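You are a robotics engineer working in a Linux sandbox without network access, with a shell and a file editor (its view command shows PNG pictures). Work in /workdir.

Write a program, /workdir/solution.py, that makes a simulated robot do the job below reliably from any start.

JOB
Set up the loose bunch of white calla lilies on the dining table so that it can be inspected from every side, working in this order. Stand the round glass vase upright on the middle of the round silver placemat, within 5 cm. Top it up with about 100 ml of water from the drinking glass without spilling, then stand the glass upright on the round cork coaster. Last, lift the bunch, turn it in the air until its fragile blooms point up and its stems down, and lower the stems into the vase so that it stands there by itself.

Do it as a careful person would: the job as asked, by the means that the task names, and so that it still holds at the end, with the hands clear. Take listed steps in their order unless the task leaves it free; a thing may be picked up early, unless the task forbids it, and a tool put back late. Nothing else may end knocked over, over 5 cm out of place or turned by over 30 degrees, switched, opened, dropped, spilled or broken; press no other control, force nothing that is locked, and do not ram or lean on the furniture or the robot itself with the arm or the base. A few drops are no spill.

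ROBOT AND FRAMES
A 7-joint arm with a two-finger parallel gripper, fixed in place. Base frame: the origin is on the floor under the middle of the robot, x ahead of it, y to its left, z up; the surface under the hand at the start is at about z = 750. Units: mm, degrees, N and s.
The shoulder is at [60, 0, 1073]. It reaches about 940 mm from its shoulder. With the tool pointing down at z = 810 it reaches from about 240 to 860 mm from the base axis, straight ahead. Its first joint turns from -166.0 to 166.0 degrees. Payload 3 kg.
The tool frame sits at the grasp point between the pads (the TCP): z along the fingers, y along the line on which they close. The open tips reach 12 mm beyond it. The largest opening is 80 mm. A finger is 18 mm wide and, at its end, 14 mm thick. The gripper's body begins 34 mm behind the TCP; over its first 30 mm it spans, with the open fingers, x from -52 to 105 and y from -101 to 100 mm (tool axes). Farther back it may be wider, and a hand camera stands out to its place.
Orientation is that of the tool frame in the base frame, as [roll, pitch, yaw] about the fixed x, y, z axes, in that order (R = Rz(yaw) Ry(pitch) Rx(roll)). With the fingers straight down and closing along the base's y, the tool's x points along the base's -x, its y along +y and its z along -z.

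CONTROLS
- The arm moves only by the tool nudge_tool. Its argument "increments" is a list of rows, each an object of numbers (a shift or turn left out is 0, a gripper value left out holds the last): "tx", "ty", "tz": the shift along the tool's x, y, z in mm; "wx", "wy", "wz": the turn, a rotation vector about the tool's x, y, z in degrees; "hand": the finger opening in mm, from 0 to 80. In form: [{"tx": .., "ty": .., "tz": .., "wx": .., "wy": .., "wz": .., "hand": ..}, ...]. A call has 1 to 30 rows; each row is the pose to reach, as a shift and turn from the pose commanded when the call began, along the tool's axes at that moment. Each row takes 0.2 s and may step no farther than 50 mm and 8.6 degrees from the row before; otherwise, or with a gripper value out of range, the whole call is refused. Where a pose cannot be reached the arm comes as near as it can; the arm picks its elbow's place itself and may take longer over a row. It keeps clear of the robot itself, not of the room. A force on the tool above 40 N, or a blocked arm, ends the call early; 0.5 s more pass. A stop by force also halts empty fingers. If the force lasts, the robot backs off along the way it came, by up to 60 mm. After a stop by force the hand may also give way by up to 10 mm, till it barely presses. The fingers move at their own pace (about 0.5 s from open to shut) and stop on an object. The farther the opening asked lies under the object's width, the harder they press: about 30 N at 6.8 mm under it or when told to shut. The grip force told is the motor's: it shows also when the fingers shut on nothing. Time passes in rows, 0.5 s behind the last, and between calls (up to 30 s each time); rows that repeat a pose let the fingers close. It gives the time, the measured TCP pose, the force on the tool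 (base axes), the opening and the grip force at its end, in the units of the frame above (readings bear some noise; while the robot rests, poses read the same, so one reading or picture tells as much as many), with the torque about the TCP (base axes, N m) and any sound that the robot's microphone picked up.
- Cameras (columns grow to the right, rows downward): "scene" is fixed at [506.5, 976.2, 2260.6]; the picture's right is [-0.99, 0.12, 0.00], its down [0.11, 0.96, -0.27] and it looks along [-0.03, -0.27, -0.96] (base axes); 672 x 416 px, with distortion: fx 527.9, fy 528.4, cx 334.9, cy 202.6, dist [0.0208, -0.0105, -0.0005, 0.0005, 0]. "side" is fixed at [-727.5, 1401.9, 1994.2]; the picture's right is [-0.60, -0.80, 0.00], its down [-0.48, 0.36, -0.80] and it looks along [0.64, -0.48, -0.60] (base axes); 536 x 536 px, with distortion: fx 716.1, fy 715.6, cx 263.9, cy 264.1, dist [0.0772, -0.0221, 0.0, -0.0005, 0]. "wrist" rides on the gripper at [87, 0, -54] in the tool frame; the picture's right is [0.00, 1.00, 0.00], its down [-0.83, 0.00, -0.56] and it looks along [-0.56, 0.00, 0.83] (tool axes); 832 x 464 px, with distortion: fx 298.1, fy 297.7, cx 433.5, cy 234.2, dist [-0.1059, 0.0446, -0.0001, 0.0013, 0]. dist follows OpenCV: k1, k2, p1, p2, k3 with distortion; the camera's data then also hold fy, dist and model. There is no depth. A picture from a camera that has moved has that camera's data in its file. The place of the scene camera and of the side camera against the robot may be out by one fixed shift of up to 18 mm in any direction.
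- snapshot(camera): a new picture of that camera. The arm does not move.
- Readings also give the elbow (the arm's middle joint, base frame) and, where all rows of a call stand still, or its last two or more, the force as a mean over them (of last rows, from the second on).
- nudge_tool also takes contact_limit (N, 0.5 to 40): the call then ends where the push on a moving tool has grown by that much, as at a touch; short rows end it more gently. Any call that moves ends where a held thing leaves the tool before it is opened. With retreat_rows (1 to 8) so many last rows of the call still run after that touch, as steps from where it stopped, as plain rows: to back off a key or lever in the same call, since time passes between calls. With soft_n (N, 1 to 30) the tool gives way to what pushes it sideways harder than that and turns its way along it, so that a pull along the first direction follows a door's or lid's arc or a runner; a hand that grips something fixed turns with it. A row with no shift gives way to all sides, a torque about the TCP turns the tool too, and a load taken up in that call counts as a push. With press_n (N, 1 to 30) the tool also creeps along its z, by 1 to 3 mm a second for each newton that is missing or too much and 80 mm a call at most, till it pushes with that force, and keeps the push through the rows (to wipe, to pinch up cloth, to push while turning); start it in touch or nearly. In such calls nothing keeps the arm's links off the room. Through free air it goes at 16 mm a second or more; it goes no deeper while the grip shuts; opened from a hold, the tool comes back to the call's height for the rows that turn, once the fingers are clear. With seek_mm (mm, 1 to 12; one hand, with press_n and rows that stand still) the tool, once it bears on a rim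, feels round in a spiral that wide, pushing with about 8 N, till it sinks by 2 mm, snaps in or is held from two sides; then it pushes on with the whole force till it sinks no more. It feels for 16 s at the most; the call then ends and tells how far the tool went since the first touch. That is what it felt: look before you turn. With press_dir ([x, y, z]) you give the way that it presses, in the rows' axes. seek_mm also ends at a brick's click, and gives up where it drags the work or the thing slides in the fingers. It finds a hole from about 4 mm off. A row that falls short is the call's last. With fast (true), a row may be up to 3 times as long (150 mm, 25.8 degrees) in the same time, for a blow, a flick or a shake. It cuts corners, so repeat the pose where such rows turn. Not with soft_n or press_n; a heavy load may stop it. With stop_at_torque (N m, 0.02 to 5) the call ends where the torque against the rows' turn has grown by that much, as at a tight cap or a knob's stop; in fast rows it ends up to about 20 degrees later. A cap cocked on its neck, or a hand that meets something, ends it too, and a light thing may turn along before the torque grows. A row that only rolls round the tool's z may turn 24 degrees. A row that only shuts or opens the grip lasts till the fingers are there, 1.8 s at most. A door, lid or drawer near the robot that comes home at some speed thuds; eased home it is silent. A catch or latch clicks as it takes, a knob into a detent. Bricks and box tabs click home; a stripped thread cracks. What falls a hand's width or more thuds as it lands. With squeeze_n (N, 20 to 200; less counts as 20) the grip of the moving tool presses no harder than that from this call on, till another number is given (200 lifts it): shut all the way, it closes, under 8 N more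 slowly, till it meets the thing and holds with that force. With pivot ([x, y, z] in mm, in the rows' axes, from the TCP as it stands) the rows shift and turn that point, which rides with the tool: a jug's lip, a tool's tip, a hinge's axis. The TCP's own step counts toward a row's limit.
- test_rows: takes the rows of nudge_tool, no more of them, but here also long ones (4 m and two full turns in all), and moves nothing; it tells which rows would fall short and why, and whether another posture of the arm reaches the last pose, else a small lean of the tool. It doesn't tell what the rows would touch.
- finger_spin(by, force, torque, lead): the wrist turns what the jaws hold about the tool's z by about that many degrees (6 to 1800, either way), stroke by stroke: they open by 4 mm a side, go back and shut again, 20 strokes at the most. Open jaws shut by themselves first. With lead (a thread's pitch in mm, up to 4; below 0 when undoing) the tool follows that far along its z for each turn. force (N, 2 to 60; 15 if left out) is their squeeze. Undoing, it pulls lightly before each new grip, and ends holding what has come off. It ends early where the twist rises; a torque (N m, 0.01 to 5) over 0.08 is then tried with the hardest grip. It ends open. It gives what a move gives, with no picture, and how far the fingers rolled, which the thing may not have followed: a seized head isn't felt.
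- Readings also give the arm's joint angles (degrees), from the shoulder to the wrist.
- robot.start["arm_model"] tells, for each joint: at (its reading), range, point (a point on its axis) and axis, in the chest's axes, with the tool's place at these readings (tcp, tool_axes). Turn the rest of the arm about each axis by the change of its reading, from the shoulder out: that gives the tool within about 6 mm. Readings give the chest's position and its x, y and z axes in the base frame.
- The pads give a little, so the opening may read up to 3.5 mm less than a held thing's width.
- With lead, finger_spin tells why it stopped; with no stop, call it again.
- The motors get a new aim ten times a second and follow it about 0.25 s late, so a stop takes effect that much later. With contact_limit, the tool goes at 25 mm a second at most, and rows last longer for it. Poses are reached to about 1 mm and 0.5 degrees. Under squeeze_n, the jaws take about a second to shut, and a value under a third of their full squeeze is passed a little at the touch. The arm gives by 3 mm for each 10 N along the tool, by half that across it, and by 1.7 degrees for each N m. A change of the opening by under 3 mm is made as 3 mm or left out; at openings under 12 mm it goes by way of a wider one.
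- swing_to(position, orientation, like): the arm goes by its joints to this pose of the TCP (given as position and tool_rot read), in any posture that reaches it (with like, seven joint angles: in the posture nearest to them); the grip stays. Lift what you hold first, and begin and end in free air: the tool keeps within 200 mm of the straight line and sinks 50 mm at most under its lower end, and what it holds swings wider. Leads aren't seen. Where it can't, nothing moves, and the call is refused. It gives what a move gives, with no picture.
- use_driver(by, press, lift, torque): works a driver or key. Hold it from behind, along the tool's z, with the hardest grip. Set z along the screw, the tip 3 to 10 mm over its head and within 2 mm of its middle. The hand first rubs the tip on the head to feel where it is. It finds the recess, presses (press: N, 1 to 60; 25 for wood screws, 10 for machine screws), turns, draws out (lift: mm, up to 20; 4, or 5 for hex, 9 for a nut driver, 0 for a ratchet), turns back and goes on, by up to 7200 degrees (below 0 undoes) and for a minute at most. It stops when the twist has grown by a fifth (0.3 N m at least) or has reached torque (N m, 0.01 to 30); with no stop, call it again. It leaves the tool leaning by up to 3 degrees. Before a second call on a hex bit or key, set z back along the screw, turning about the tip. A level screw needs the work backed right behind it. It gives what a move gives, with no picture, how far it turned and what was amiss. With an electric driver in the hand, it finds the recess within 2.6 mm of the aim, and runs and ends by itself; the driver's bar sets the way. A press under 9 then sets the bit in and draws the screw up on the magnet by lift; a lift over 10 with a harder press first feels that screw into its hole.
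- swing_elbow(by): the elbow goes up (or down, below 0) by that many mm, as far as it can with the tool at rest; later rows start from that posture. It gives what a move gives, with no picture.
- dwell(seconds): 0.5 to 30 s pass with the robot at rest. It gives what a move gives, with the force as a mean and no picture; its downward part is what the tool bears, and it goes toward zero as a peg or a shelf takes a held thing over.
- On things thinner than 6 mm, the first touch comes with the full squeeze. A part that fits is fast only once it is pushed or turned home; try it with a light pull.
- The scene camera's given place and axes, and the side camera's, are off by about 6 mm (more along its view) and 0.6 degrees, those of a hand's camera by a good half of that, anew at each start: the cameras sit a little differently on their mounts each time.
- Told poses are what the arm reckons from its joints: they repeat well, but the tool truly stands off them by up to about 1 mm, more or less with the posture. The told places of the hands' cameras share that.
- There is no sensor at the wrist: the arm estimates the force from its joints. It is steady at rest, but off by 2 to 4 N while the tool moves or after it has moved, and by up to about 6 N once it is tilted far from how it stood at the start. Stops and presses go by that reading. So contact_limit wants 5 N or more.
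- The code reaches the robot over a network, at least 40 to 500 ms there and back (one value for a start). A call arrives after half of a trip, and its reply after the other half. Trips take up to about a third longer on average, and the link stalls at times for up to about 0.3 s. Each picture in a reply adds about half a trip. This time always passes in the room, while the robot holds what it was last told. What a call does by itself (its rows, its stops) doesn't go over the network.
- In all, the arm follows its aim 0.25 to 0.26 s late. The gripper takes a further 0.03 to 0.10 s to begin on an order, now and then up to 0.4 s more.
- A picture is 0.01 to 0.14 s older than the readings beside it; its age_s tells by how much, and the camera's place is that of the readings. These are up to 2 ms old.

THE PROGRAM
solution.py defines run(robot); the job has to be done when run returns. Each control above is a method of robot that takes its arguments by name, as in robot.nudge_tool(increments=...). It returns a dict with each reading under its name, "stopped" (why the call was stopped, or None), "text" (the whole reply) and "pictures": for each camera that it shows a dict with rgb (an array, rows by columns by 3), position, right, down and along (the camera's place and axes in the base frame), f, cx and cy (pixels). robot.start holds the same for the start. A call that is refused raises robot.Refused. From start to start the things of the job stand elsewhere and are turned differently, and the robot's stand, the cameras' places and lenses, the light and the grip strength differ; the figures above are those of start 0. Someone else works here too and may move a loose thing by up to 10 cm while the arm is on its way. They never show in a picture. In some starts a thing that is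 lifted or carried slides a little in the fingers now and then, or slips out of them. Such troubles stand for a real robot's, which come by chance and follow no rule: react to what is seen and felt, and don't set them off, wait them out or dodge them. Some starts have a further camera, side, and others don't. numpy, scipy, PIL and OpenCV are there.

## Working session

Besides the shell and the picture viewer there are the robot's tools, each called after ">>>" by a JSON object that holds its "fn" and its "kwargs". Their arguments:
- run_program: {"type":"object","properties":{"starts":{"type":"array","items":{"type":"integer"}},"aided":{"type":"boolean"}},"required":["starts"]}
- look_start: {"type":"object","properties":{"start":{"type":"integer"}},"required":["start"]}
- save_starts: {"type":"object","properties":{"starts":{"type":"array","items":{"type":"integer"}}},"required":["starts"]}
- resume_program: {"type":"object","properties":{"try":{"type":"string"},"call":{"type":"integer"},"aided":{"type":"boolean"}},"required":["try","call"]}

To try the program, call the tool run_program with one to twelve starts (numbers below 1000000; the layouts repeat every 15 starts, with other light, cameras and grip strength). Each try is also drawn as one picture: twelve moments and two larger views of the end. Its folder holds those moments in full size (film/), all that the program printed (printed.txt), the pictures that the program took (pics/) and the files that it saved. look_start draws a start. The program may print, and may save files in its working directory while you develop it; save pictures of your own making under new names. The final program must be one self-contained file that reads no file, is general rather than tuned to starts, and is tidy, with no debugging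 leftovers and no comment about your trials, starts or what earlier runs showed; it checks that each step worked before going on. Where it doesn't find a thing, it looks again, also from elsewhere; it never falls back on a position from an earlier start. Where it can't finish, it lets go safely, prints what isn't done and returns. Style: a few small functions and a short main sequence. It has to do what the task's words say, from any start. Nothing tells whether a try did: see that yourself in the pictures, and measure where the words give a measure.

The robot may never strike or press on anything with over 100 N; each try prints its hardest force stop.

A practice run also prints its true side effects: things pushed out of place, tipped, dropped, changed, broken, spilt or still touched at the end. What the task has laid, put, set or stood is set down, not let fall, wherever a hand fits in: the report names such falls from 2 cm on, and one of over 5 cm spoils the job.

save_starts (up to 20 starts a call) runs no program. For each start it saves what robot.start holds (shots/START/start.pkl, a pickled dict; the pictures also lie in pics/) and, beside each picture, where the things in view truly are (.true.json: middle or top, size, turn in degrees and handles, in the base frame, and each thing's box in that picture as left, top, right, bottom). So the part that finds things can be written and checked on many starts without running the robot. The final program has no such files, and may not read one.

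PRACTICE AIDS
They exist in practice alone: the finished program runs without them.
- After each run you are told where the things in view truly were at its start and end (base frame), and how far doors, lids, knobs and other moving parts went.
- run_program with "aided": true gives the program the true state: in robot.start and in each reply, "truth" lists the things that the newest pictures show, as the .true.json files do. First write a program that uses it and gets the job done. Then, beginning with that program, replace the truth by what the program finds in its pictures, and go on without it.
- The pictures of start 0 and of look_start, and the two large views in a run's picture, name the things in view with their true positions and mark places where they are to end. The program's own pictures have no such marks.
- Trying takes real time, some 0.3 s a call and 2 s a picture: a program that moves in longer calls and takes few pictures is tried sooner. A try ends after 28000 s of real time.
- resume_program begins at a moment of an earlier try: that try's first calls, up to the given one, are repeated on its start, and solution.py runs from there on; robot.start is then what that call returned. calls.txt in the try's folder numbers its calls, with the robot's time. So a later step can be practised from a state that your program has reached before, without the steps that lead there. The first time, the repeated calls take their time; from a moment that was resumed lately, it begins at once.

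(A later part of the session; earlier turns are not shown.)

View /workdir/runs/068_start162/film.png

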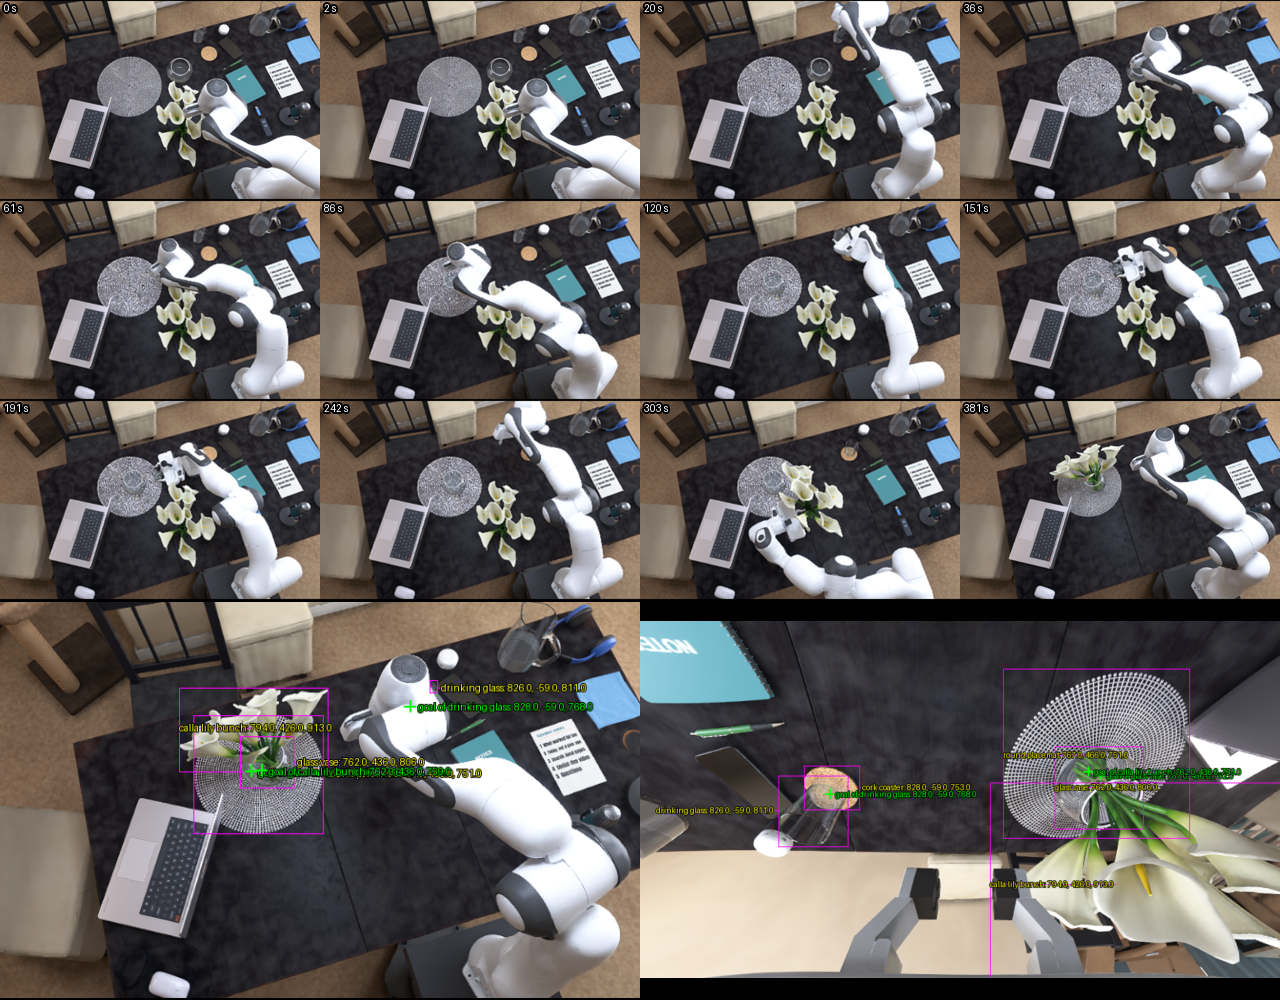

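View /workdir/runs/068_start110/film.png

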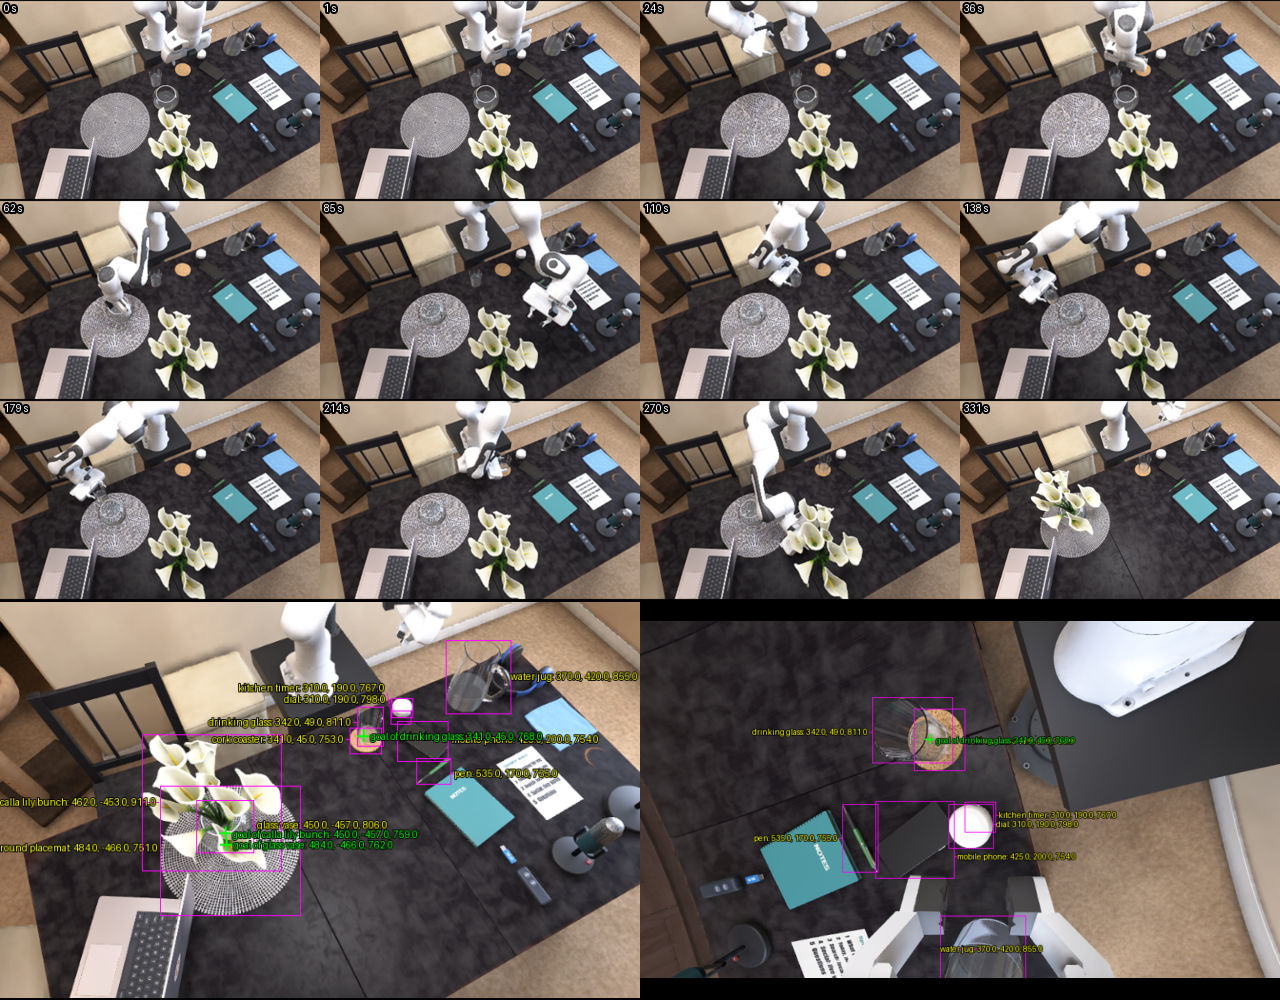

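>>> {"fn": "run_program", "kwargs": {"starts": [1003,2017,30421,77777,123456,250001,314159,500000,654321,777012,888888,999999]}}

```text
start 1003: the program ran to its end; ended at 373 s after 244 calls; force stops 0; side effects: none; picture: runs/069_start1003/film.png
truly, at the start (base frame, mm): glass vase middle [260.0, 500.0, 805.0], turned -90.0 degrees; round placemat middle [566.0, 484.0, 751.0], turned -90.0 degrees; drinking glass middle [114.0, 465.0, 805.0], turned 114.0 degrees; cork coaster middle [148.0, 284.0, 753.0], turned -136.0 degrees; calla lily bunch middle [349.0, 842.0, 903.0], turned -90.0 degrees; glass vase top [260.0, 500.0, 757.0], turned -90.0 degrees
truly, at the end (base frame, mm): glass vase middle [566.0, 453.0, 806.0], turned -116.0 degrees; round placemat middle [566.0, 484.0, 751.0], turned -90.0 degrees; drinking glass middle [151.0, 282.0, 811.0], turned 114.0 degrees; cork coaster middle [148.0, 284.0, 753.0], turned -136.0 degrees; calla lily bunch middle [555.0, 470.0, 911.0], turned -65.0 degrees; glass vase top [566.0, 453.0, 759.0], turned -116.0 degrees; dial middle [-90.0, 310.0, 798.0], turned to 0.0 degrees (shut 0.0, open 355.0); kitchen timer middle [-90.0, 310.0, 767.0], turned 180.0 degrees; mobile phone middle [-100.0, 425.0, 754.0], turned -159.0 degrees
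truly, parts that move: laptop lid turns from 0 (shut) to 105 (open) degrees: 101.5 at the start, 101.5 to 101.5 on the way, 101.5 at the end; dial turns from 0 (shut) to 355 (open) degrees: 0 at the start, 0 to 0 on the way, 0 at the end; escape key slides from 0 (shut) to 2 (open) mm: -0 at the start, -0 to -0 on the way, -0 at the end; grave key slides from 0 (shut) to 2 (open) mm: -0 at the start, -0 to -0 on the way, -0 at the end; dim key slides from 0 (shut) to 2 (open) mm: -0 at the start, -0 to -0 on the way, -0 at the end; 1 key slides from 0 (shut) to 2 (open) mm: -0 at the start, -0 to -0 on the way, -0 at the end; tab key slides from 0 (shut) to 2 (open) mm: -0 at the start, -0 to -0 on the way, -0 at the end; bright key slides from 0 (shut) to 2 (open) mm: -0 at the start, -0 to -0 on the way, -0 at the end
Done; 104 ml went into the vase.

start 2017: the program ran to its end; ended at 364 s after 237 calls; force stops 0; side effects: none; picture: runs/069_start2017/film.png
truly, at the start (base frame, mm): glass vase middle [210.0, 500.0, 805.0], turned -90.0 degrees; round placemat middle [516.0, 484.0, 751.0], turned -90.0 degrees; drinking glass middle [58.0, 333.0, 805.0], turned -18.0 degrees; cork coaster middle [30.0, 477.0, 753.0], turned -11.0 degrees; calla lily bunch middle [299.0, 842.0, 903.0], turned -90.0 degrees; glass vase top [210.0, 500.0, 757.0], turned -90.0 degrees
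truly, at the end (base frame, mm): glass vase middle [512.0, 453.0, 806.0], turned -114.0 degrees; round placemat middle [516.0, 484.0, 751.0], turned -90.0 degrees; drinking glass middle [32.0, 475.0, 811.0], turned -23.0 degrees; cork coaster middle [30.0, 477.0, 753.0], turned -11.0 degrees; calla lily bunch middle [508.0, 465.0, 911.0], turned -65.0 degrees; glass vase top [512.0, 453.0, 759.0], turned -114.0 degrees
truly, parts that move: dial turns from 0 (shut) to 355 (open) degrees: 0 at the start, 0 to 0 on the way, 0 at the end; escape key slides from 0 (shut) to 2 (open) mm: -0 at the start, -0 to -0 on the way, -0 at the end; grave key slides from 0 (shut) to 2 (open) mm: -0 at the start, -0 to -0 on the way, -0 at the end; dim key slides from 0 (shut) to 2 (open) mm: -0 at the start, -0 to -0 on the way, -0 at the end; 1 key slides from 0 (shut) to 2 (open) mm: -0 at the start, -0 to -0 on the way, -0 at the end; tab key slides from 0 (shut) to 2 (open) mm: -0 at the start, -0 to -0 on the way, -0 at the end; bright key slides from 0 (shut) to 2 (open) mm: -0 at the start, -0 to -0 on the way, -0 at the end; 2 key slides from 0 (shut) to 2 (open) mm: -0 at the start, -0 to -0 on the way, -0 at the end
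Done; 102 ml went into the vase.

start 30421: the program ran to its end; ended at 430 s after 236 calls; force stops 0; side effects: none; picture: runs/069_start30421/film.png
truly, at the start (base frame, mm): glass vase middle [260.0, 550.0, 805.0], turned -90.0 degrees; round placemat middle [566.0, 534.0, 751.0], turned -90.0 degrees; drinking glass middle [262.0, 411.0, 805.0], turned 7.0 degrees; cork coaster middle [93.0, 424.0, 753.0], turned 134.0 degrees; calla lily bunch middle [349.0, 892.0, 903.0], turned -90.0 degrees; dial middle [-90.0, 360.0, 798.0], turned to 0.0 degrees (shut 0.0, open 355.0); mobile phone middle [-100.0, 475.0, 754.0], turned -159.0 degrees; pen middle [-70.0, 585.0, 755.0], turned 12.0 degrees; kitchen timer middle [-90.0, 360.0, 767.0], turned 180.0 degrees
truly, at the end (base frame, mm): glass vase middle [567.0, 503.0, 806.0], turned -115.0 degrees; round placemat middle [566.0, 534.0, 751.0], turned -90.0 degrees; drinking glass middle [92.0, 422.0, 811.0], turned 7.0 degrees; cork coaster middle [93.0, 424.0, 753.0], turned 134.0 degrees; calla lily bunch middle [563.0, 518.0, 911.0], turned -71.0 degrees; glass vase top [567.0, 503.0, 759.0], turned -115.0 degrees; pen middle [-70.0, 585.0, 755.0], turned 12.0 degrees
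truly, parts that move: dial turns from 0 (shut) to 355 (open) degrees: 0 at the start, 0 to 0 on the way, 0 at the end; escape key slides from 0 (shut) to 2 (open) mm: -0 at the start, -0 to -0 on the way, -0 at the end; grave key slides from 0 (shut) to 2 (open) mm: -0 at the start, -0 to -0 on the way, -0 at the end; dim key slides from 0 (shut) to 2 (open) mm: -0 at the start, -0 to -0 on the way, -0 at the end; 1 key slides from 0 (shut) to 2 (open) mm: -0 at the start, -0 to -0 on the way, -0 at the end; tab key slides from 0 (shut) to 2 (open) mm: -0 at the start, -0 to -0 on the way, -0 at the end; bright key slides from 0 (shut) to 2 (open) mm: -0 at the start, -0 to -0 on the way, -0 at the end; 2 key slides from 0 (shut) to 2 (open) mm: -0 at the start, -0 to -0 on the way, -0 at the end
Done; 96 ml went into the vase.

start 77777: the program ran to its end; ended at 352 s after 252 calls; force stops 0; side effects: none; picture: runs/069_start77777/film.png
truly, at the start (base frame, mm): glass vase middle [210.0, 500.0, 805.0], turned -90.0 degrees; round placemat middle [516.0, 484.0, 751.0], turned -90.0 degrees; drinking glass middle [44.0, 427.0, 805.0], turned -70.0 degrees; cork coaster middle [120.0, 286.0, 753.0], turned -64.0 degrees; calla lily bunch middle [299.0, 842.0, 903.0], turned -90.0 degrees
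truly, at the end (base frame, mm): glass vase middle [513.0, 454.0, 806.0], turned -118.0 degrees; round placemat middle [516.0, 484.0, 751.0], turned -90.0 degrees; drinking glass middle [119.0, 285.0, 811.0], turned -71.0 degrees; cork coaster middle [120.0, 286.0, 753.0], turned -64.0 degrees; calla lily bunch middle [509.0, 468.0, 911.0], turned -70.0 degrees; glass vase top [513.0, 454.0, 759.0], turned -118.0 degrees
truly, parts that move: dial turns from 0 (shut) to 355 (open) degrees: 0 at the start, 0 to 0 on the way, 0 at the end; grave key slides from 0 (shut) to 2 (open) mm: -0 at the start, -0 to -0 on the way, -0 at the end; 1 key slides from 0 (shut) to 2 (open) mm: -0 at the start, -0 to -0 on the way, -0 at the end; tab key slides from 0 (shut) to 2 (open) mm: -0 at the start, -0 to -0 on the way, -0 at the end; 2 key slides from 0 (shut) to 2 (open) mm: -0 at the start, -0 to -0 on the way, -0 at the end; caps lock key slides from 0 (shut) to 2 (open) mm: -0 at the start, -0 to -0 on the way, -0 at the end; Q key slides from 0 (shut) to 2 (open) mm: -0 at the start, -0 to -0 on the way, -0 at the end; 3 key slides from 0 (shut) to 2 (open) mm: -0 at the start, -0 to -0 on the way, -0 at the end
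Done; 95 ml went into the vase.

start 123456: the program ran to its end; ended at 362 s after 240 calls; force stops 0; side effects: none; picture: runs/069_start123456/film.png
truly, at the start (base frame, mm): glass vase middle [260.0, 500.0, 805.0], turned -90.0 degrees; round placemat middle [566.0, 484.0, 751.0], turned -90.0 degrees; drinking glass middle [264.0, 275.0, 805.0], turned -96.0 degrees; cork coaster middle [119.0, 475.0, 753.0], turned 91.0 degrees; calla lily bunch middle [349.0, 842.0, 903.0], turned -90.0 degrees; glass vase top [260.0, 500.0, 757.0], turned -90.0 degrees
truly, at the end (base frame, mm): glass vase middle [572.0, 454.0, 806.0], turned -120.0 degrees; round placemat middle [566.0, 484.0, 751.0], turned -90.0 degrees; drinking glass middle [122.0, 476.0, 811.0], turned -96.0 degrees; cork coaster middle [119.0, 475.0, 753.0], turned 91.0 degrees; calla lily bunch middle [570.0, 471.0, 911.0], turned -74.0 degrees; dial middle [-90.0, 310.0, 798.0], turned to 0.0 degrees (shut 0.0, open 355.0); kitchen timer middle [-90.0, 310.0, 767.0], turned 180.0 degrees; mobile phone middle [-100.0, 425.0, 754.0], turned -159.0 degrees; pen middle [-70.0, 535.0, 755.0], turned 12.0 degrees
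truly, parts that move: dial turns from 0 (shut) to 355 (open) degrees: 0 at the start, 0 to 0 on the way, 0 at the end; grave key slides from 0 (shut) to 2 (open) mm: -0 at the start, -0 to -0 on the way, -0 at the end; 1 key slides from 0 (shut) to 2 (open) mm: -0 at the start, -0 to -0 on the way, -0 at the end; tab key slides from 0 (shut) to 2 (open) mm: -0 at the start, -0 to -0 on the way, -0 at the end; 2 key slides from 0 (shut) to 2 (open) mm: -0 at the start, -0 to -0 on the way, -0 at the end; caps lock key slides from 0 (shut) to 2 (open) mm: -0 at the start, -0 to -0 on the way, -0 at the end; Q key slides from 0 (shut) to 2 (open) mm: -0 at the start, -0 to -0 on the way, -0 at the end; 3 key slides from 0 (shut) to 2 (open) mm: -0 at the start, -0 to -0 on the way, -0 at the end
Done; 99 ml went into the vase.

start 250001: the program ran to its end; ended at 304 s after 208 calls; force stops 0; side effects: none; picture: runs/069_start250001/film.png
truly, at the start (base frame, mm): glass vase middle [310.0, 500.0, 805.0], turned -90.0 degrees; round placemat middle [616.0, 484.0, 751.0], turned -90.0 degrees; drinking glass middle [356.0, 308.0, 805.0], turned 96.0 degrees; cork coaster middle [170.0, 303.0, 753.0], turned 86.0 degrees; calla lily bunch middle [399.0, 842.0, 903.0], turned -90.0 degrees; glass vase top [310.0, 500.0, 757.0], turned -90.0 degrees; dial middle [-40.0, 310.0, 798.0], turned to 0.0 degrees (shut 0.0, open 355.0); pen middle [-20.0, 535.0, 755.0], turned 12.0 degrees; mobile phone middle [-50.0, 425.0, 754.0], turned -159.0 degrees; kitchen timer middle [-40.0, 310.0, 767.0], turned 180.0 degrees
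truly, at the end (base frame, mm): glass vase middle [611.0, 456.0, 806.0], turned -114.0 degrees; round placemat middle [616.0, 484.0, 751.0], turned -90.0 degrees; drinking glass middle [171.0, 302.0, 811.0], turned 126.0 degrees; cork coaster middle [170.0, 303.0, 753.0], turned 86.0 degrees; calla lily bunch middle [608.0, 472.0, 911.0], turned -75.0 degrees; glass vase top [611.0, 456.0, 759.0], turned -114.0 degrees
truly, parts that move: dial turns from 0 (shut) to 355 (open) degrees: 0 at the start, 0 to 0 on the way, 0 at the end; escape key slides from 0 (shut) to 2 (open) mm: -0 at the start, -0 to -0 on the way, -0 at the end; grave key slides from 0 (shut) to 2 (open) mm: -0 at the start, -0 to -0 on the way, -0 at the end; dim key slides from 0 (shut) to 2 (open) mm: -0 at the start, -0 to -0 on the way, -0 at the end; 1 key slides from 0 (shut) to 2 (open) mm: -0 at the start, -0 to -0 on the way, -0 at the end; tab key slides from 0 (shut) to 2 (open) mm: -0 at the start, -0 to -0 on the way, -0 at the end; bright key slides from 0 (shut) to 2 (open) mm: -0 at the start, -0 to -0 on the way, -0 at the end; 2 key slides from 0 (shut) to 2 (open) mm: -0 at the start, -0 to -0 on the way, -0 at the end
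Done; 111 ml went into the vase.

start 314159: the program ran to its end; ended at 421 s after 262 calls; force stops 0; side effects: none; picture: runs/069_start314159/film.png
truly, at the start (base frame, mm): glass vase middle [160.0, 500.0, 805.0], turned -90.0 degrees; round placemat middle [466.0, 484.0, 751.0], turned -90.0 degrees; drinking glass middle [151.0, 372.0, 805.0], turned -176.0 degrees; cork coaster middle [29.0, 334.0, 753.0], turned 156.0 degrees; calla lily bunch middle [249.0, 842.0, 903.0], turned -90.0 degrees; glass vase top [160.0, 500.0, 757.0], turned -90.0 degrees
truly, at the end (base frame, mm): glass vase middle [468.0, 459.0, 806.0], turned -121.0 degrees; round placemat middle [466.0, 484.0, 751.0], turned -90.0 degrees; drinking glass middle [29.0, 332.0, 811.0], turned -176.0 degrees; cork coaster middle [29.0, 334.0, 753.0], turned 155.0 degrees; calla lily bunch middle [461.0, 473.0, 911.0], turned -65.0 degrees; glass vase top [468.0, 459.0, 759.0], turned -121.0 degrees
truly, parts that move: laptop lid turns from 0 (shut) to 105 (open) degrees: 101.5 at the start, 101.5 to 101.5 on the way, 101.5 at the end; escape key slides from 0 (shut) to 2 (open) mm: -0 at the start, -0 to -0 on the way, -0 at the end; grave key slides from 0 (shut) to 2 (open) mm: -0 at the start, -0 to -0 on the way, -0 at the end; dim key slides from 0 (shut) to 2 (open) mm: -0 at the start, -0 to -0 on the way, -0 at the end; dial turns from 0 (shut) to 355 (open) degrees: 0 at the start, 0 to 0 on the way, 0 at the end; 1 key slides from 0 (shut) to 2 (open) mm: -0 at the start, -0 to -0 on the way, -0 at the end; tab key slides from 0 (shut) to 2 (open) mm: -0 at the start, -0 to -0 on the way, -0 at the end; bright key slides from 0 (shut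) to 2 (open) mm: -0 at the start, -0 to -0 on the way, -0 at the end
Done; 105 ml went into the vase.

start 500000: the program ran to its end; ended at 337 s after 236 calls; force stops 0; side effects: none; picture: runs/069_start500000/film.png
truly, at the start (base frame, mm): glass vase middle [500.0, -160.0, 805.0], turned 180.0 degrees; round placemat middle [484.0, -466.0, 751.0], turned 180.0 degrees; drinking glass middle [354.0, -152.0, 805.0], turned 58.0 degrees; cork coaster middle [341.0, 45.0, 753.0], turned 174.0 degrees; calla lily bunch middle [842.0, -249.0, 903.0], turned 180.0 degrees; glass vase top [500.0, -160.0, 757.0], turned 180.0 degrees
truly, at the end (base frame, mm): glass vase middle [452.0, -466.0, 806.0], turned 150.0 degrees; round placemat middle [484.0, -466.0, 751.0], turned 180.0 degrees; drinking glass middle [343.0, 47.0, 811.0], turned 103.0 degrees; cork coaster middle [341.0, 45.0, 753.0], turned 174.0 degrees; calla lily bunch middle [464.0, -459.0, 911.0], turned -156.0 degrees; dial middle [310.0, 190.0, 798.0], turned to 0.0 degrees (shut 0.0, open 355.0); kitchen timer middle [310.0, 190.0, 767.0], turned 90.0 degrees; mobile phone middle [425.0, 200.0, 754.0], turned 111.0 degrees; pen middle [535.0, 170.0, 755.0], turned -78.0 degrees; water jug middle [370.0, 420.0, 855.0], turned 20.0 degrees; notebook middle [680.0, 190.0, 756.0], turned 100.0 degrees
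truly, parts that move: dial turns from 0 (shut) to 355 (open) degrees: 0 at the start, 0 to 0 on the way, 0 at the end; escape key slides from 0 (shut) to 2 (open) mm: -0 at the start, -0 to -0 on the way, -0 at the end; grave key slides from 0 (shut) to 2 (open) mm: -0 at the start, -0 to -0 on the way, -0 at the end; dim key slides from 0 (shut) to 2 (open) mm: -0 at the start, -0 to -0 on the way, -0 at the end; 1 key slides from 0 (shut) to 2 (open) mm: -0 at the start, -0 to -0 on the way, -0 at the end; tab key slides from 0 (shut) to 2 (open) mm: -0 at the start, -0 to -0 on the way, -0 at the end; bright key slides from 0 (shut) to 2 (open) mm: -0 at the start, -0 to -0 on the way, -0 at the end; 2 key slides from 0 (shut) to 2 (open) mm: -0 at the start, -0 to -0 on the way, -0 at the end
Done; 102 ml went into the vase.

start 654321: the program ran to its end; ended at 392 s after 235 calls; force stops 0; side effects: none; picture: runs/069_start654321/film.png
truly, at the start (base frame, mm): glass vase middle [260.0, 500.0, 805.0], turned -90.0 degrees; round placemat middle [566.0, 484.0, 751.0], turned -90.0 degrees; drinking glass middle [264.0, 275.0, 805.0], turned -97.0 degrees; cork coaster middle [119.0, 475.0, 753.0], turned 91.0 degrees; calla lily bunch middle [349.0, 842.0, 903.0], turned -90.0 degrees; glass vase top [260.0, 500.0, 757.0], turned -90.0 degrees; dial middle [-90.0, 310.0, 798.0], turned to 0.0 degrees (shut 0.0, open 355.0); mobile phone middle [-100.0, 425.0, 754.0], turned -159.0 degrees; pen middle [-70.0, 535.0, 755.0], turned 12.0 degrees; kitchen timer middle [-90.0, 310.0, 767.0], turned 180.0 degrees; water jug middle [-320.0, 370.0, 855.0], turned 110.0 degrees
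truly, at the end (base frame, mm): glass vase middle [562.0, 452.0, 806.0], turned -118.0 degrees; round placemat middle [566.0, 484.0, 751.0], turned -90.0 degrees; drinking glass middle [118.0, 474.0, 811.0], turned -96.0 degrees; cork coaster middle [119.0, 475.0, 753.0], turned 91.0 degrees; calla lily bunch middle [556.0, 468.0, 911.0], turned -69.0 degrees; glass vase top [562.0, 452.0, 759.0], turned -118.0 degrees
truly, parts that move: dial turns from 0 (shut) to 355 (open) degrees: 0 at the start, 0 to 0 on the way, 0 at the end; escape key slides from 0 (shut) to 2 (open) mm: -0 at the start, -0 to -0 on the way, -0 at the end; grave key slides from 0 (shut) to 2 (open) mm: -0 at the start, -0 to -0 on the way, -0 at the end; dim key slides from 0 (shut) to 2 (open) mm: -0 at the start, -0 to -0 on the way, -0 at the end; 1 key slides from 0 (shut) to 2 (open) mm: -0 at the start, -0 to -0 on the way, -0 at the end; tab key slides from 0 (shut) to 2 (open) mm: -0 at the start, -0 to -0 on the way, -0 at the end; bright key slides from 0 (shut) to 2 (open) mm: -0 at the start, -0 to -0 on the way, -0 at the end; 2 key slides from 0 (shut) to 2 (open) mm: -0 at the start, -0 to -0 on the way, -0 at the end
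Done; 100 ml went into the vase.

start 777012: the program ran to its end; ended at 1916 s after 607 calls; force stops 0; side effects: lilies on the floor; picture: runs/069_start777012/film.png
truly, at the start (base frame, mm): glass vase middle [750.0, 160.0, 805.0], turned 0.0 degrees; round placemat middle [766.0, 466.0, 751.0], turned 0.0 degrees; drinking glass middle [944.0, -27.0, 805.0], turned 171.0 degrees; cork coaster middle [828.0, -59.0, 753.0], turned -165.0 degrees; calla lily bunch middle [408.0, 249.0, 903.0], turned 0.0 degrees; glass vase top [750.0, 160.0, 757.0], turned 0.0 degrees; laptop lid middle [495.0, 671.0, 872.0], turned to 101.5 degrees (shut 0.0, open 105.0)
truly, at the end (base frame, mm): glass vase middle [753.0, 437.0, 806.0], turned 22.0 degrees; round placemat middle [766.0, 466.0, 751.0], turned 0.0 degrees; drinking glass middle [830.0, -58.0, 811.0], turned -147.0 degrees; cork coaster middle [828.0, -59.0, 753.0], turned -165.0 degrees; calla lily bunch middle [-261.0, -220.0, 115.0], turned 96.0 degrees; glass vase top [753.0, 437.0, 759.0], turned 22.0 degrees; laptop lid middle [495.0, 671.0, 872.0], turned to 101.5 degrees (shut 0.0, open 105.0); right arrow key middle [456.0, 865.0, 765.0], slid to -0.0 (shut 0.0, open 2.0); right shift key middle [457.0, 842.0, 765.0], slid to -0.0 (shut 0.0, open 2.0); down arrow key middle [473.0, 855.0, 765.0], slid to -0.0 (shut 0.0, open 2.0); enter key middle [443.0, 828.0, 765.0], slid to -0.0 (shut 0.0, open 2.0); up arrow key middle [489.0, 846.0, 765.0], slid to -0.0 (shut 0.0, open 2.0); slash key middle [484.0, 827.0, 765.0], slid to -0.0 (shut 0.0, open 2.0); quote key middle [466.0, 815.0, 765.0], slid to -0.0 (shut 0.0, open 2.0); left arrow key middle [506.0, 837.0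, 765.0], slid to -0.0 (shut 0.0, open 2.0); semicolon key middle [483.0, 805.0, 765.0], slid to -0.0 (shut 0.0, open 2.0)
truly, parts that move: laptop lid turns from 0 (shut) to 105 (open) degrees: 101.5 at the start, 101.5 to 101.5 on the way, 101.5 at the end; dial turns from 0 (shut) to 355 (open) degrees: 0 at the start, 0 to 0 on the way, 0 at the end; grave key slides from 0 (shut) to 2 (open) mm: -0 at the start, -0 to -0 on the way, -0 at the end; 1 key slides from 0 (shut) to 2 (open) mm: -0 at the start, -0 to -0 on the way, -0 at the end; tab key slides from 0 (shut) to 2 (open) mm: -0 at the start, -0 to -0 on the way, -0 at the end; 2 key slides from 0 (shut) to 2 (open) mm: -0 at the start, -0 to -0 on the way, -0 at the end; caps lock key slides from 0 (shut) to 2 (open) mm: -0 at the start, -0 to -0 on the way, -0 at the end; Q key slides from 0 (shut) to 2 (open) mm: -0 at the start, -0 to -0 on the way, -0 at the end
Trying again: stopped in row 7: the held thing left the tool; the commanded pose is now the measured one.
Trying again: the bunch is not to be seen anywhere.
Trying again: the bunch is not to be seen anywhere.
Trying again: the bunch is not to be seen anywhere.
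Trying again: the bunch is not to be seen anywhere.
Trying again: the bunch is not to be seen anywhere.
Trying again: the bunch is not to be seen anywhere.
Trying again: the bunch is not to be seen anywhere.
Trying again: the bunch is not to be seen anywhere.
Trying again: the bunch is not to be seen anywhere.
Not done: stand the bunch in the vase

start 888888: the program ran to its end; ended at 339 s after 248 calls; force stops 0; side effects: none; picture: runs/069_start888888/film.png
truly, at the start (base frame, mm): glass vase middle [310.0, 500.0, 805.0], turned -90.0 degrees; round placemat middle [616.0, 484.0, 751.0], turned -90.0 degrees; drinking glass middle [257.0, 369.0, 805.0], turned -83.0 degrees; cork coaster middle [107.0, 312.0, 753.0], turned 43.0 degrees; calla lily bunch middle [399.0, 842.0, 903.0], turned -90.0 degrees; glass vase top [310.0, 500.0, 757.0], turned -90.0 degrees
truly, at the end (base frame, mm): glass vase middle [637.0, 453.0, 806.0], turned -116.0 degrees; round placemat middle [616.0, 484.0, 751.0], turned -90.0 degrees; drinking glass middle [103.0, 315.0, 811.0], turned -83.0 degrees; cork coaster middle [107.0, 312.0, 753.0], turned 43.0 degrees; calla lily bunch middle [638.0, 466.0, 911.0], turned -89.0 degrees; glass vase top [637.0, 453.0, 759.0], turned -116.0 degrees; dial middle [-40.0, 310.0, 798.0], turned to 0.0 degrees (shut 0.0, open 355.0); kitchen timer middle [-40.0, 310.0, 767.0], turned 180.0 degrees
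truly, parts that move: dial turns from 0 (shut) to 355 (open) degrees: 0 at the start, 0 to 0 on the way, 0 at the end; escape key slides from 0 (shut) to 2 (open) mm: -0 at the start, -0 to -0 on the way, -0 at the end; grave key slides from 0 (shut) to 2 (open) mm: -0 at the start, -0 to -0 on the way, -0 at the end; dim key slides from 0 (shut) to 2 (open) mm: -0 at the start, -0 to -0 on the way, -0 at the end; 1 key slides from 0 (shut) to 2 (open) mm: -0 at the start, -0 to -0 on the way, -0 at the end; tab key slides from 0 (shut) to 2 (open) mm: -0 at the start, -0 to -0 on the way, -0 at the end; bright key slides from 0 (shut) to 2 (open) mm: -0 at the start, -0 to -0 on the way, -0 at the end; 2 key slides from 0 (shut) to 2 (open) mm: -0 at the start, -0 to -0 on the way, -0 at the end
Done; 97 ml went into the vase.

start 999999: the program ran to its end; ended at 434 s after 242 calls; force stops 0; side effects: none; picture: runs/069_start999999/film.png
truly, at the start (base frame, mm): glass vase middle [260.0, 500.0, 805.0], turned -90.0 degrees; round placemat middle [566.0, 484.0, 751.0], turned -90.0 degrees; drinking glass middle [259.0, 362.0, 805.0], turned -43.0 degrees; cork coaster middle [84.0, 404.0, 753.0], turned -136.0 degrees; calla lily bunch middle [349.0, 842.0, 903.0], turned -90.0 degrees; glass vase top [260.0, 500.0, 757.0], turned -90.0 degrees; dial middle [-90.0, 310.0, 798.0], turned to 0.0 degrees (shut 0.0, open 355.0); kitchen timer middle [-90.0, 310.0, 767.0], turned 180.0 degrees; mobile phone middle [-100.0, 425.0, 754.0], turned -159.0 degrees; pen middle [-70.0, 535.0, 755.0], turned 12.0 degrees
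truly, at the end (base frame, mm): glass vase middle [565.0, 451.0, 806.0], turned -116.0 degrees; round placemat middle [566.0, 484.0, 751.0], turned -90.0 degrees; drinking glass middle [83.0, 402.0, 811.0], turned -43.0 degrees; cork coaster middle [84.0, 404.0, 753.0], turned -136.0 degrees; calla lily bunch middle [560.0, 466.0, 911.0], turned -71.0 degrees; glass vase top [565.0, 451.0, 759.0], turned -116.0 degrees; dial middle [-90.0, 310.0, 798.0], turned to 0.0 degrees (shut 0.0, open 355.0); kitchen timer middle [-90.0, 310.0, 767.0], turned 180.0 degrees; mobile phone middle [-100.0, 425.0, 754.0], turned -159.0 degrees; pen middle [-70.0, 535.0, 755.0], turned 12.0 degrees
truly, parts that move: dial turns from 0 (shut) to 355 (open) degrees: 0 at the start, 0 to 0 on the way, 0 at the end; escape key slides from 0 (shut) to 2 (open) mm: -0 at the start, -0 to -0 on the way, -0 at the end; grave key slides from 0 (shut) to 2 (open) mm: -0 at the start, -0 to -0 on the way, -0 at the end; dim key slides from 0 (shut) to 2 (open) mm: -0 at the start, -0 to -0 on the way, -0 at the end; 1 key slides from 0 (shut) to 2 (open) mm: -0 at the start, -0 to -0 on the way, -0 at the end; tab key slides from 0 (shut) to 2 (open) mm: -0 at the start, -0 to -0 on the way, -0 at the end; bright key slides from 0 (shut) to 2 (open) mm: -0 at the start, -0 to -0 on the way, -0 at the end; 2 key slides from 0 (shut) to 2 (open) mm: -0 at the start, -0 to -0 on the way, -0 at the end
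Done; 94 ml went into the vase.
```

View /workdir/runs/069_start777012/film.png

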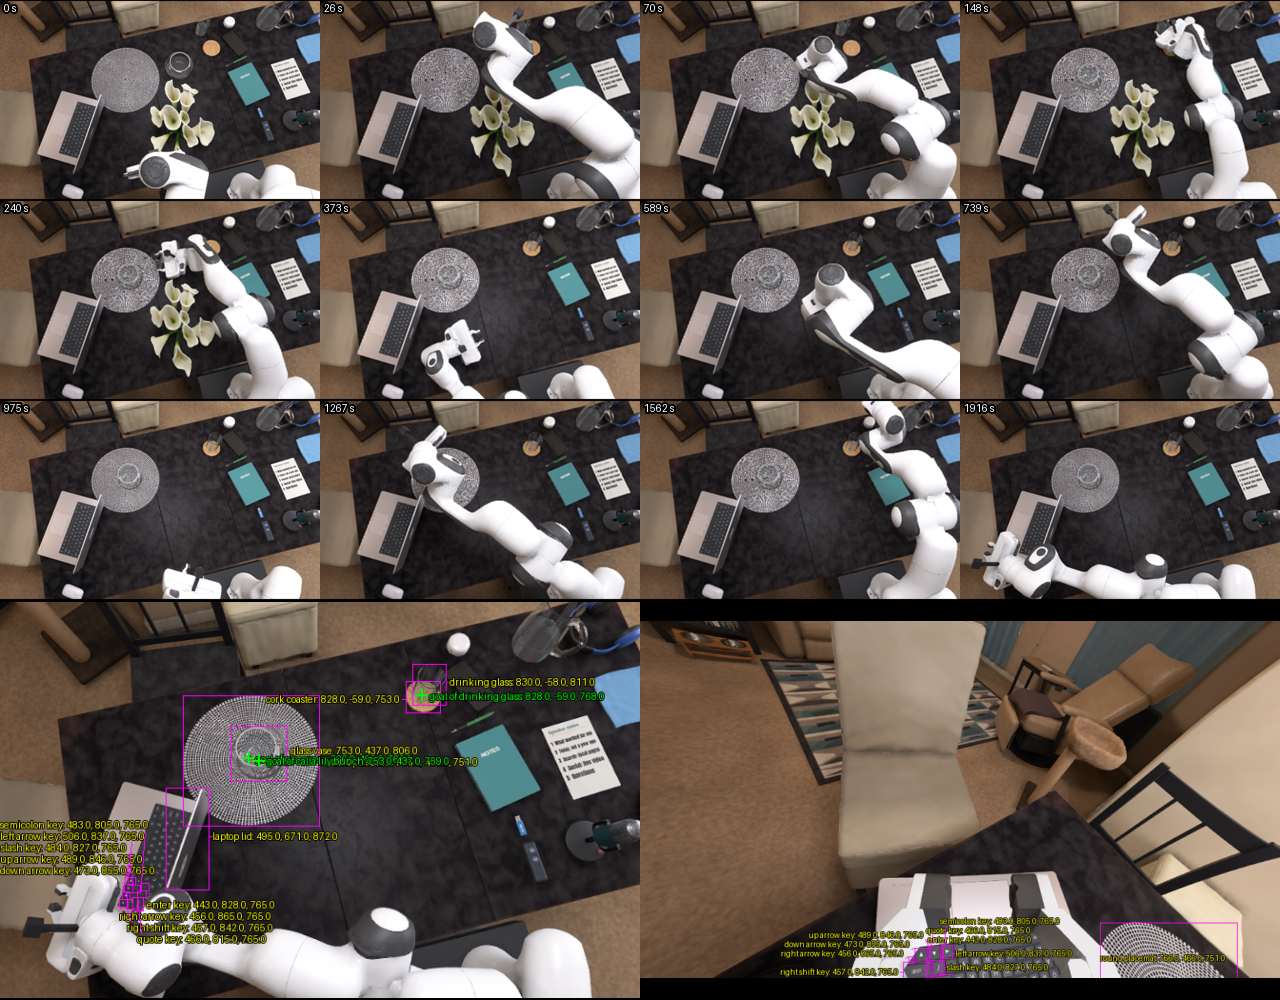

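```bash
cd /workdir; sed -n 175,260p runs/069_start777012/calls.txt | tr '\n' ';'; echo; ls runs/069_start777012/pics | grep png | sed -n 60,110p | tr '\n' ' '; cat dev/pics.py dev/re99.py
```

```text
175 315.2 s swing_to;176 315.6 s snapshot;177 318.0 s swing_to;178 319.9 s swing_to;179 322.0 s swing_to;180 322.4 s snapshot;181 327.1 s swing_to;182 328.8 s swing_to;183 331.0 s swing_to;184 332.8 s swing_to;185 334.7 s nudge_tool;186 335.7 s nudge_tool;187 336.1 s snapshot;188 339.6 s nudge_tool;189 340.0 s snapshot;190 342.1 s nudge_tool;191 342.5 s snapshot;192 346.0 s nudge_tool;193 346.4 s snapshot;194 349.6 s nudge_tool;195 349.9 s snapshot;196 351.6 s nudge_tool;197 353.8 s nudge_tool;198 355.5 s nudge_tool;199 355.9 s snapshot;200 360.7 s nudge_tool;201 361.1 s snapshot;202 365.7 s nudge_tool;203 367.7 s nudge_tool;204 369.4 s nudge_tool;205 370.8 s nudge_tool;206 373.1 s nudge_tool;207 375.4 s nudge_tool;208 377.9 s nudge_tool;209 383.0 s nudge_tool;210 385.0 s swing_to;211 386.8 s swing_to;212 388.7 s swing_to;213 390.4 s swing_to;214 390.8 s snapshot;215 393.1 s swing_to;216 393.5 s snapshot;217 396.5 s swing_to;218 396.9 s snapshot;219 399.3 s swing_to;220 399.6 s snapshot;221 420.1 s swing_to;222 420.5 s snapshot;223 451.0 s snapshot;224 454.1 s swing_to;225 455.7 s swing_to;226 456.0 s snapshot;227 458.5 s swing_to;228 458.9 s snapshot;229 461.5 s swing_to;230 461.9 s snapshot;231 468.1 s swing_to;232 470.7 s swing_to;233 471.1 s snapshot;234 474.2 s swing_to;235 476.2 s swing_to;236 476.6 s snapshot;237 494.5 s swing_to;238 496.3 s swing_to;239 496.6 s snapshot;240 523.4 s swing_to;241 523.8 s snapshot;242 526.0 s swing_to;243 526.3 s snapshot;244 528.4 s swing_to;245 531.0 s swing_to;246 531.4 s snapshot;247 537.4 s swing_to;248 539.3 s swing_to;249 541.3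 s swing_to;250 541.6 s snapshot;251 543.9 s swing_to;252 545.7 s swing_to;253 546.1 s snapshot;254 557.5 s swing_to;255 557.9 s snapshot;256 578.0 s swing_to;257 579.6 s swing_to;258 580.0 s snapshot;259 582.7 s swing_to;260 583.1 s snapshot;
169_wrist.png 171_wrist.png 173_wrist.png 175_wrist.png 177_wrist.png 179_wrist.png 182_wrist.png 184_wrist.png 186_wrist.png 188_wrist.png 190_wrist.png 193_wrist.png 204_wrist.png 206_wrist.png 208_wrist.png 213_wrist.png 221_wrist.png 223_wrist.png 225_wrist.png 227_wrist.png 229_wrist.png 234_wrist.png 236_wrist.png 250_wrist.png 253_wrist.png 255_wrist.png 257_wrist.png 260_wrist.png 261_scene.png 264_wrist.png 266_wrist.png 268_wrist.png 271_wrist.png 275_wrist.png 278_wrist.png 281_wrist.png 283_wrist.png 286_wrist.png 290_wrist.png 293_wrist.png 296_wrist.png 299_wrist.png 301_wrist.png 303_wrist.png 307_wrist.png 310_wrist.png 311_scene.png 313_wrist.png 315_wrist.png 317_wrist.png 320_wrist.png import sys,glob,cv2,numpy as np,os
run=sys.argv[1]; ks=[int(k) for k in sys.argv[2].split(',')]; cols=int(sys.argv[3]) if len(sys.argv)>3 else 2; sc=float(sys.argv[4]) if len(sys.argv)>4 else .75
F=sorted(g for g in glob.glob('/workdir/runs/'+run+'/pics/*.png') if not os.path.basename(g).startswith('000'))
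ims=[]
for k in ks:
    im=cv2.imread(F[k-1]); im=cv2.resize(im,(int(832*sc),int(464*sc)),interpolation=cv2.INTER_AREA); cv2.putText(im,str(k),(5,20),0,.7,(0,255,255),2); ims.append(im)
while len(ims)%cols: ims.append(0*ims[0])
cv2.imwrite('/workdir/pics/tile.png',np.vstack([np.hstack(ims[i:i+cols]) for i in range(0,len(ims),cols)]))
exec(open('/workdir/dev/data.py').read())
run=sys.argv[1]; lo,hi,G=map(int,sys.argv[2:5])
F=sorted(g for g in glob.glob(f'/workdir/runs/{run}/pics/*_wrist.png') if not os.path.basename(g).startswith('000'))
P=[load(g) for g in F[:5]]; m=np.median([mount_error(p) for p in P],0); tint=tint_of(P[0])
print({k:v for k,v in P[0].items() if k!='rgb'}.keys(), m, tint)
way=stem_way(np.eye(4),*STEM_GRIPS[G][1:]); g=way[0]; ims=[]
for f in F:
    n=int(os.path.basename(f)[:3])
    if lo<=n<=hi:
        p=load(f); tool=View(p).pose@inv(EYE); v=View(p,tint,m,placed(tool,fingers(10)))
        g=grip_on_bunch(v,tool,g); pose=tool@inv(g)
        print(n,spot(tool).round(),'grip',spot(g).round(1),'swing',turn_of((inv(g)@way[0])[:3,:3]).round(),'foot',spot(pose).round(),'axis',(57*pose[:2,2]).round(),'rim',placed(pose,UP[None]*max(861-pose[2,3],0))[0].round(),'like %.2f'%like_bunch(v,pose[None],0)[0])
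        im=cv2.resize(p['rgb'][...,::-1],(416,232),interpolation=cv2.INTER_AREA); cv2.putText(im,str(n),(5,20),0,.7,(0,0,255),2); ims.append(im)
cv2.imwrite('/workdir/pics/tile.png',tile(ims[:15],3))
```

```bash
cd /workdir && export OMP_NUM_THREADS=1 OPENBLAS_NUM_THREADS=1; python3 - <<'E'
import cv2,numpy as np
ims=[]
for n in (221,223,227,229,234,236):
    im=cv2.imread(f'/workdir/runs/069_start777012/pics/{n}_wrist.png'); im=cv2.resize(im,(666,371),interpolation=cv2.INTER_AREA); cv2.putText(im,str(n),(5,20),0,.7,(0,0,255),2); ims.append(im)
cv2.imwrite('/workdir/pics/t2.png',np.vstack([np.hstack(ims[i:i+2]) for i in (0,2,4)]))
E
for g in 0 3 4 5 6 7; do echo GRIP $g; python3 dev/re99.py 069_start777012 234 236 $g | tail -2; done
```

```text
GRIP 0
234 [406. 307. 873.] grip [ 47.   39.5 122. ] swing [ 5. -1.  5.] foot [423. 243. 753.] axis [-2.  1.] rim [418. 246. 861.] like 0.29
236 [405. 306. 892.] grip [ 46.8  40.3 124.8] swing [ 3. -4.  6.] foot [427. 244. 769.] axis [-4.  1.] rim [420. 245. 861.] like 0.29
GRIP 3
234 [406. 307. 873.] grip [-14.5  52.  122. ] swing [-2. -2. -1.] foot [418. 260. 748.] axis [-0. -3.] rim [417. 254. 861.] like 0.43
236 [405. 306. 892.] grip [-14.5  52.  122. ] swing [-1. -1. -1.] foot [416. 251. 770.] axis [1. 1.] rim [417. 253. 861.] like 0.42
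GRIP 4
234 [406. 307. 873.] grip [-17.   52.3 109.1] swing [ 62. -88.  24.] foot [463. 207. 913.] axis [-8. 43.] rim [463. 207. 913.] like 0.83
236 [405. 306. 892.] grip [-17.   52.3 109.1] swing [ 62. -88.  24.] foot [464. 208. 936.] axis [-8. 41.] rim [464. 208. 936.] like 0.75
GRIP 5
234 [406. 307. 873.] grip [ 36.8  60.4 114.1] swing [ 26. -60.  62.] foot [354. 183. 881.] axis [39. 35.] rim [354. 183. 881.] like 0.48
236 [405. 306. 892.] grip [ 39.2  59.9 120.1] swing [  9. -88.  69.] foot [378. 178. 841.] axis [31. 48.] rim [389. 195. 841.] like 0.83
GRIP 6
234 [406. 307. 873.] grip [ 46.  42. 122.] swing [ -7. -92.  28.] foot [360. 183. 836.] axis [34. 45.] rim [375. 203. 833.] like 0.71
236 [405. 306. 892.] grip [ 46.  42. 122.] swing [ -7. -92.  28.] foot [360. 180. 860.] axis [34. 45.] rim [361. 181. 860.] like 0.67
GRIP 7
234 [406. 307. 873.] grip [-14.5  54.  125. ] swing [ 56. -80.   4.] foot [458. 193. 928.] axis [ 1. 48.] rim [458. 193. 928.] like 0.60
236 [405. 306. 892.] grip [-14.5  54.  125. ] swing [ 56. -80.   4.] foot [459. 195. 952.] axis [ 0. 47.] rim [459. 195. 952.] like 0.53
```

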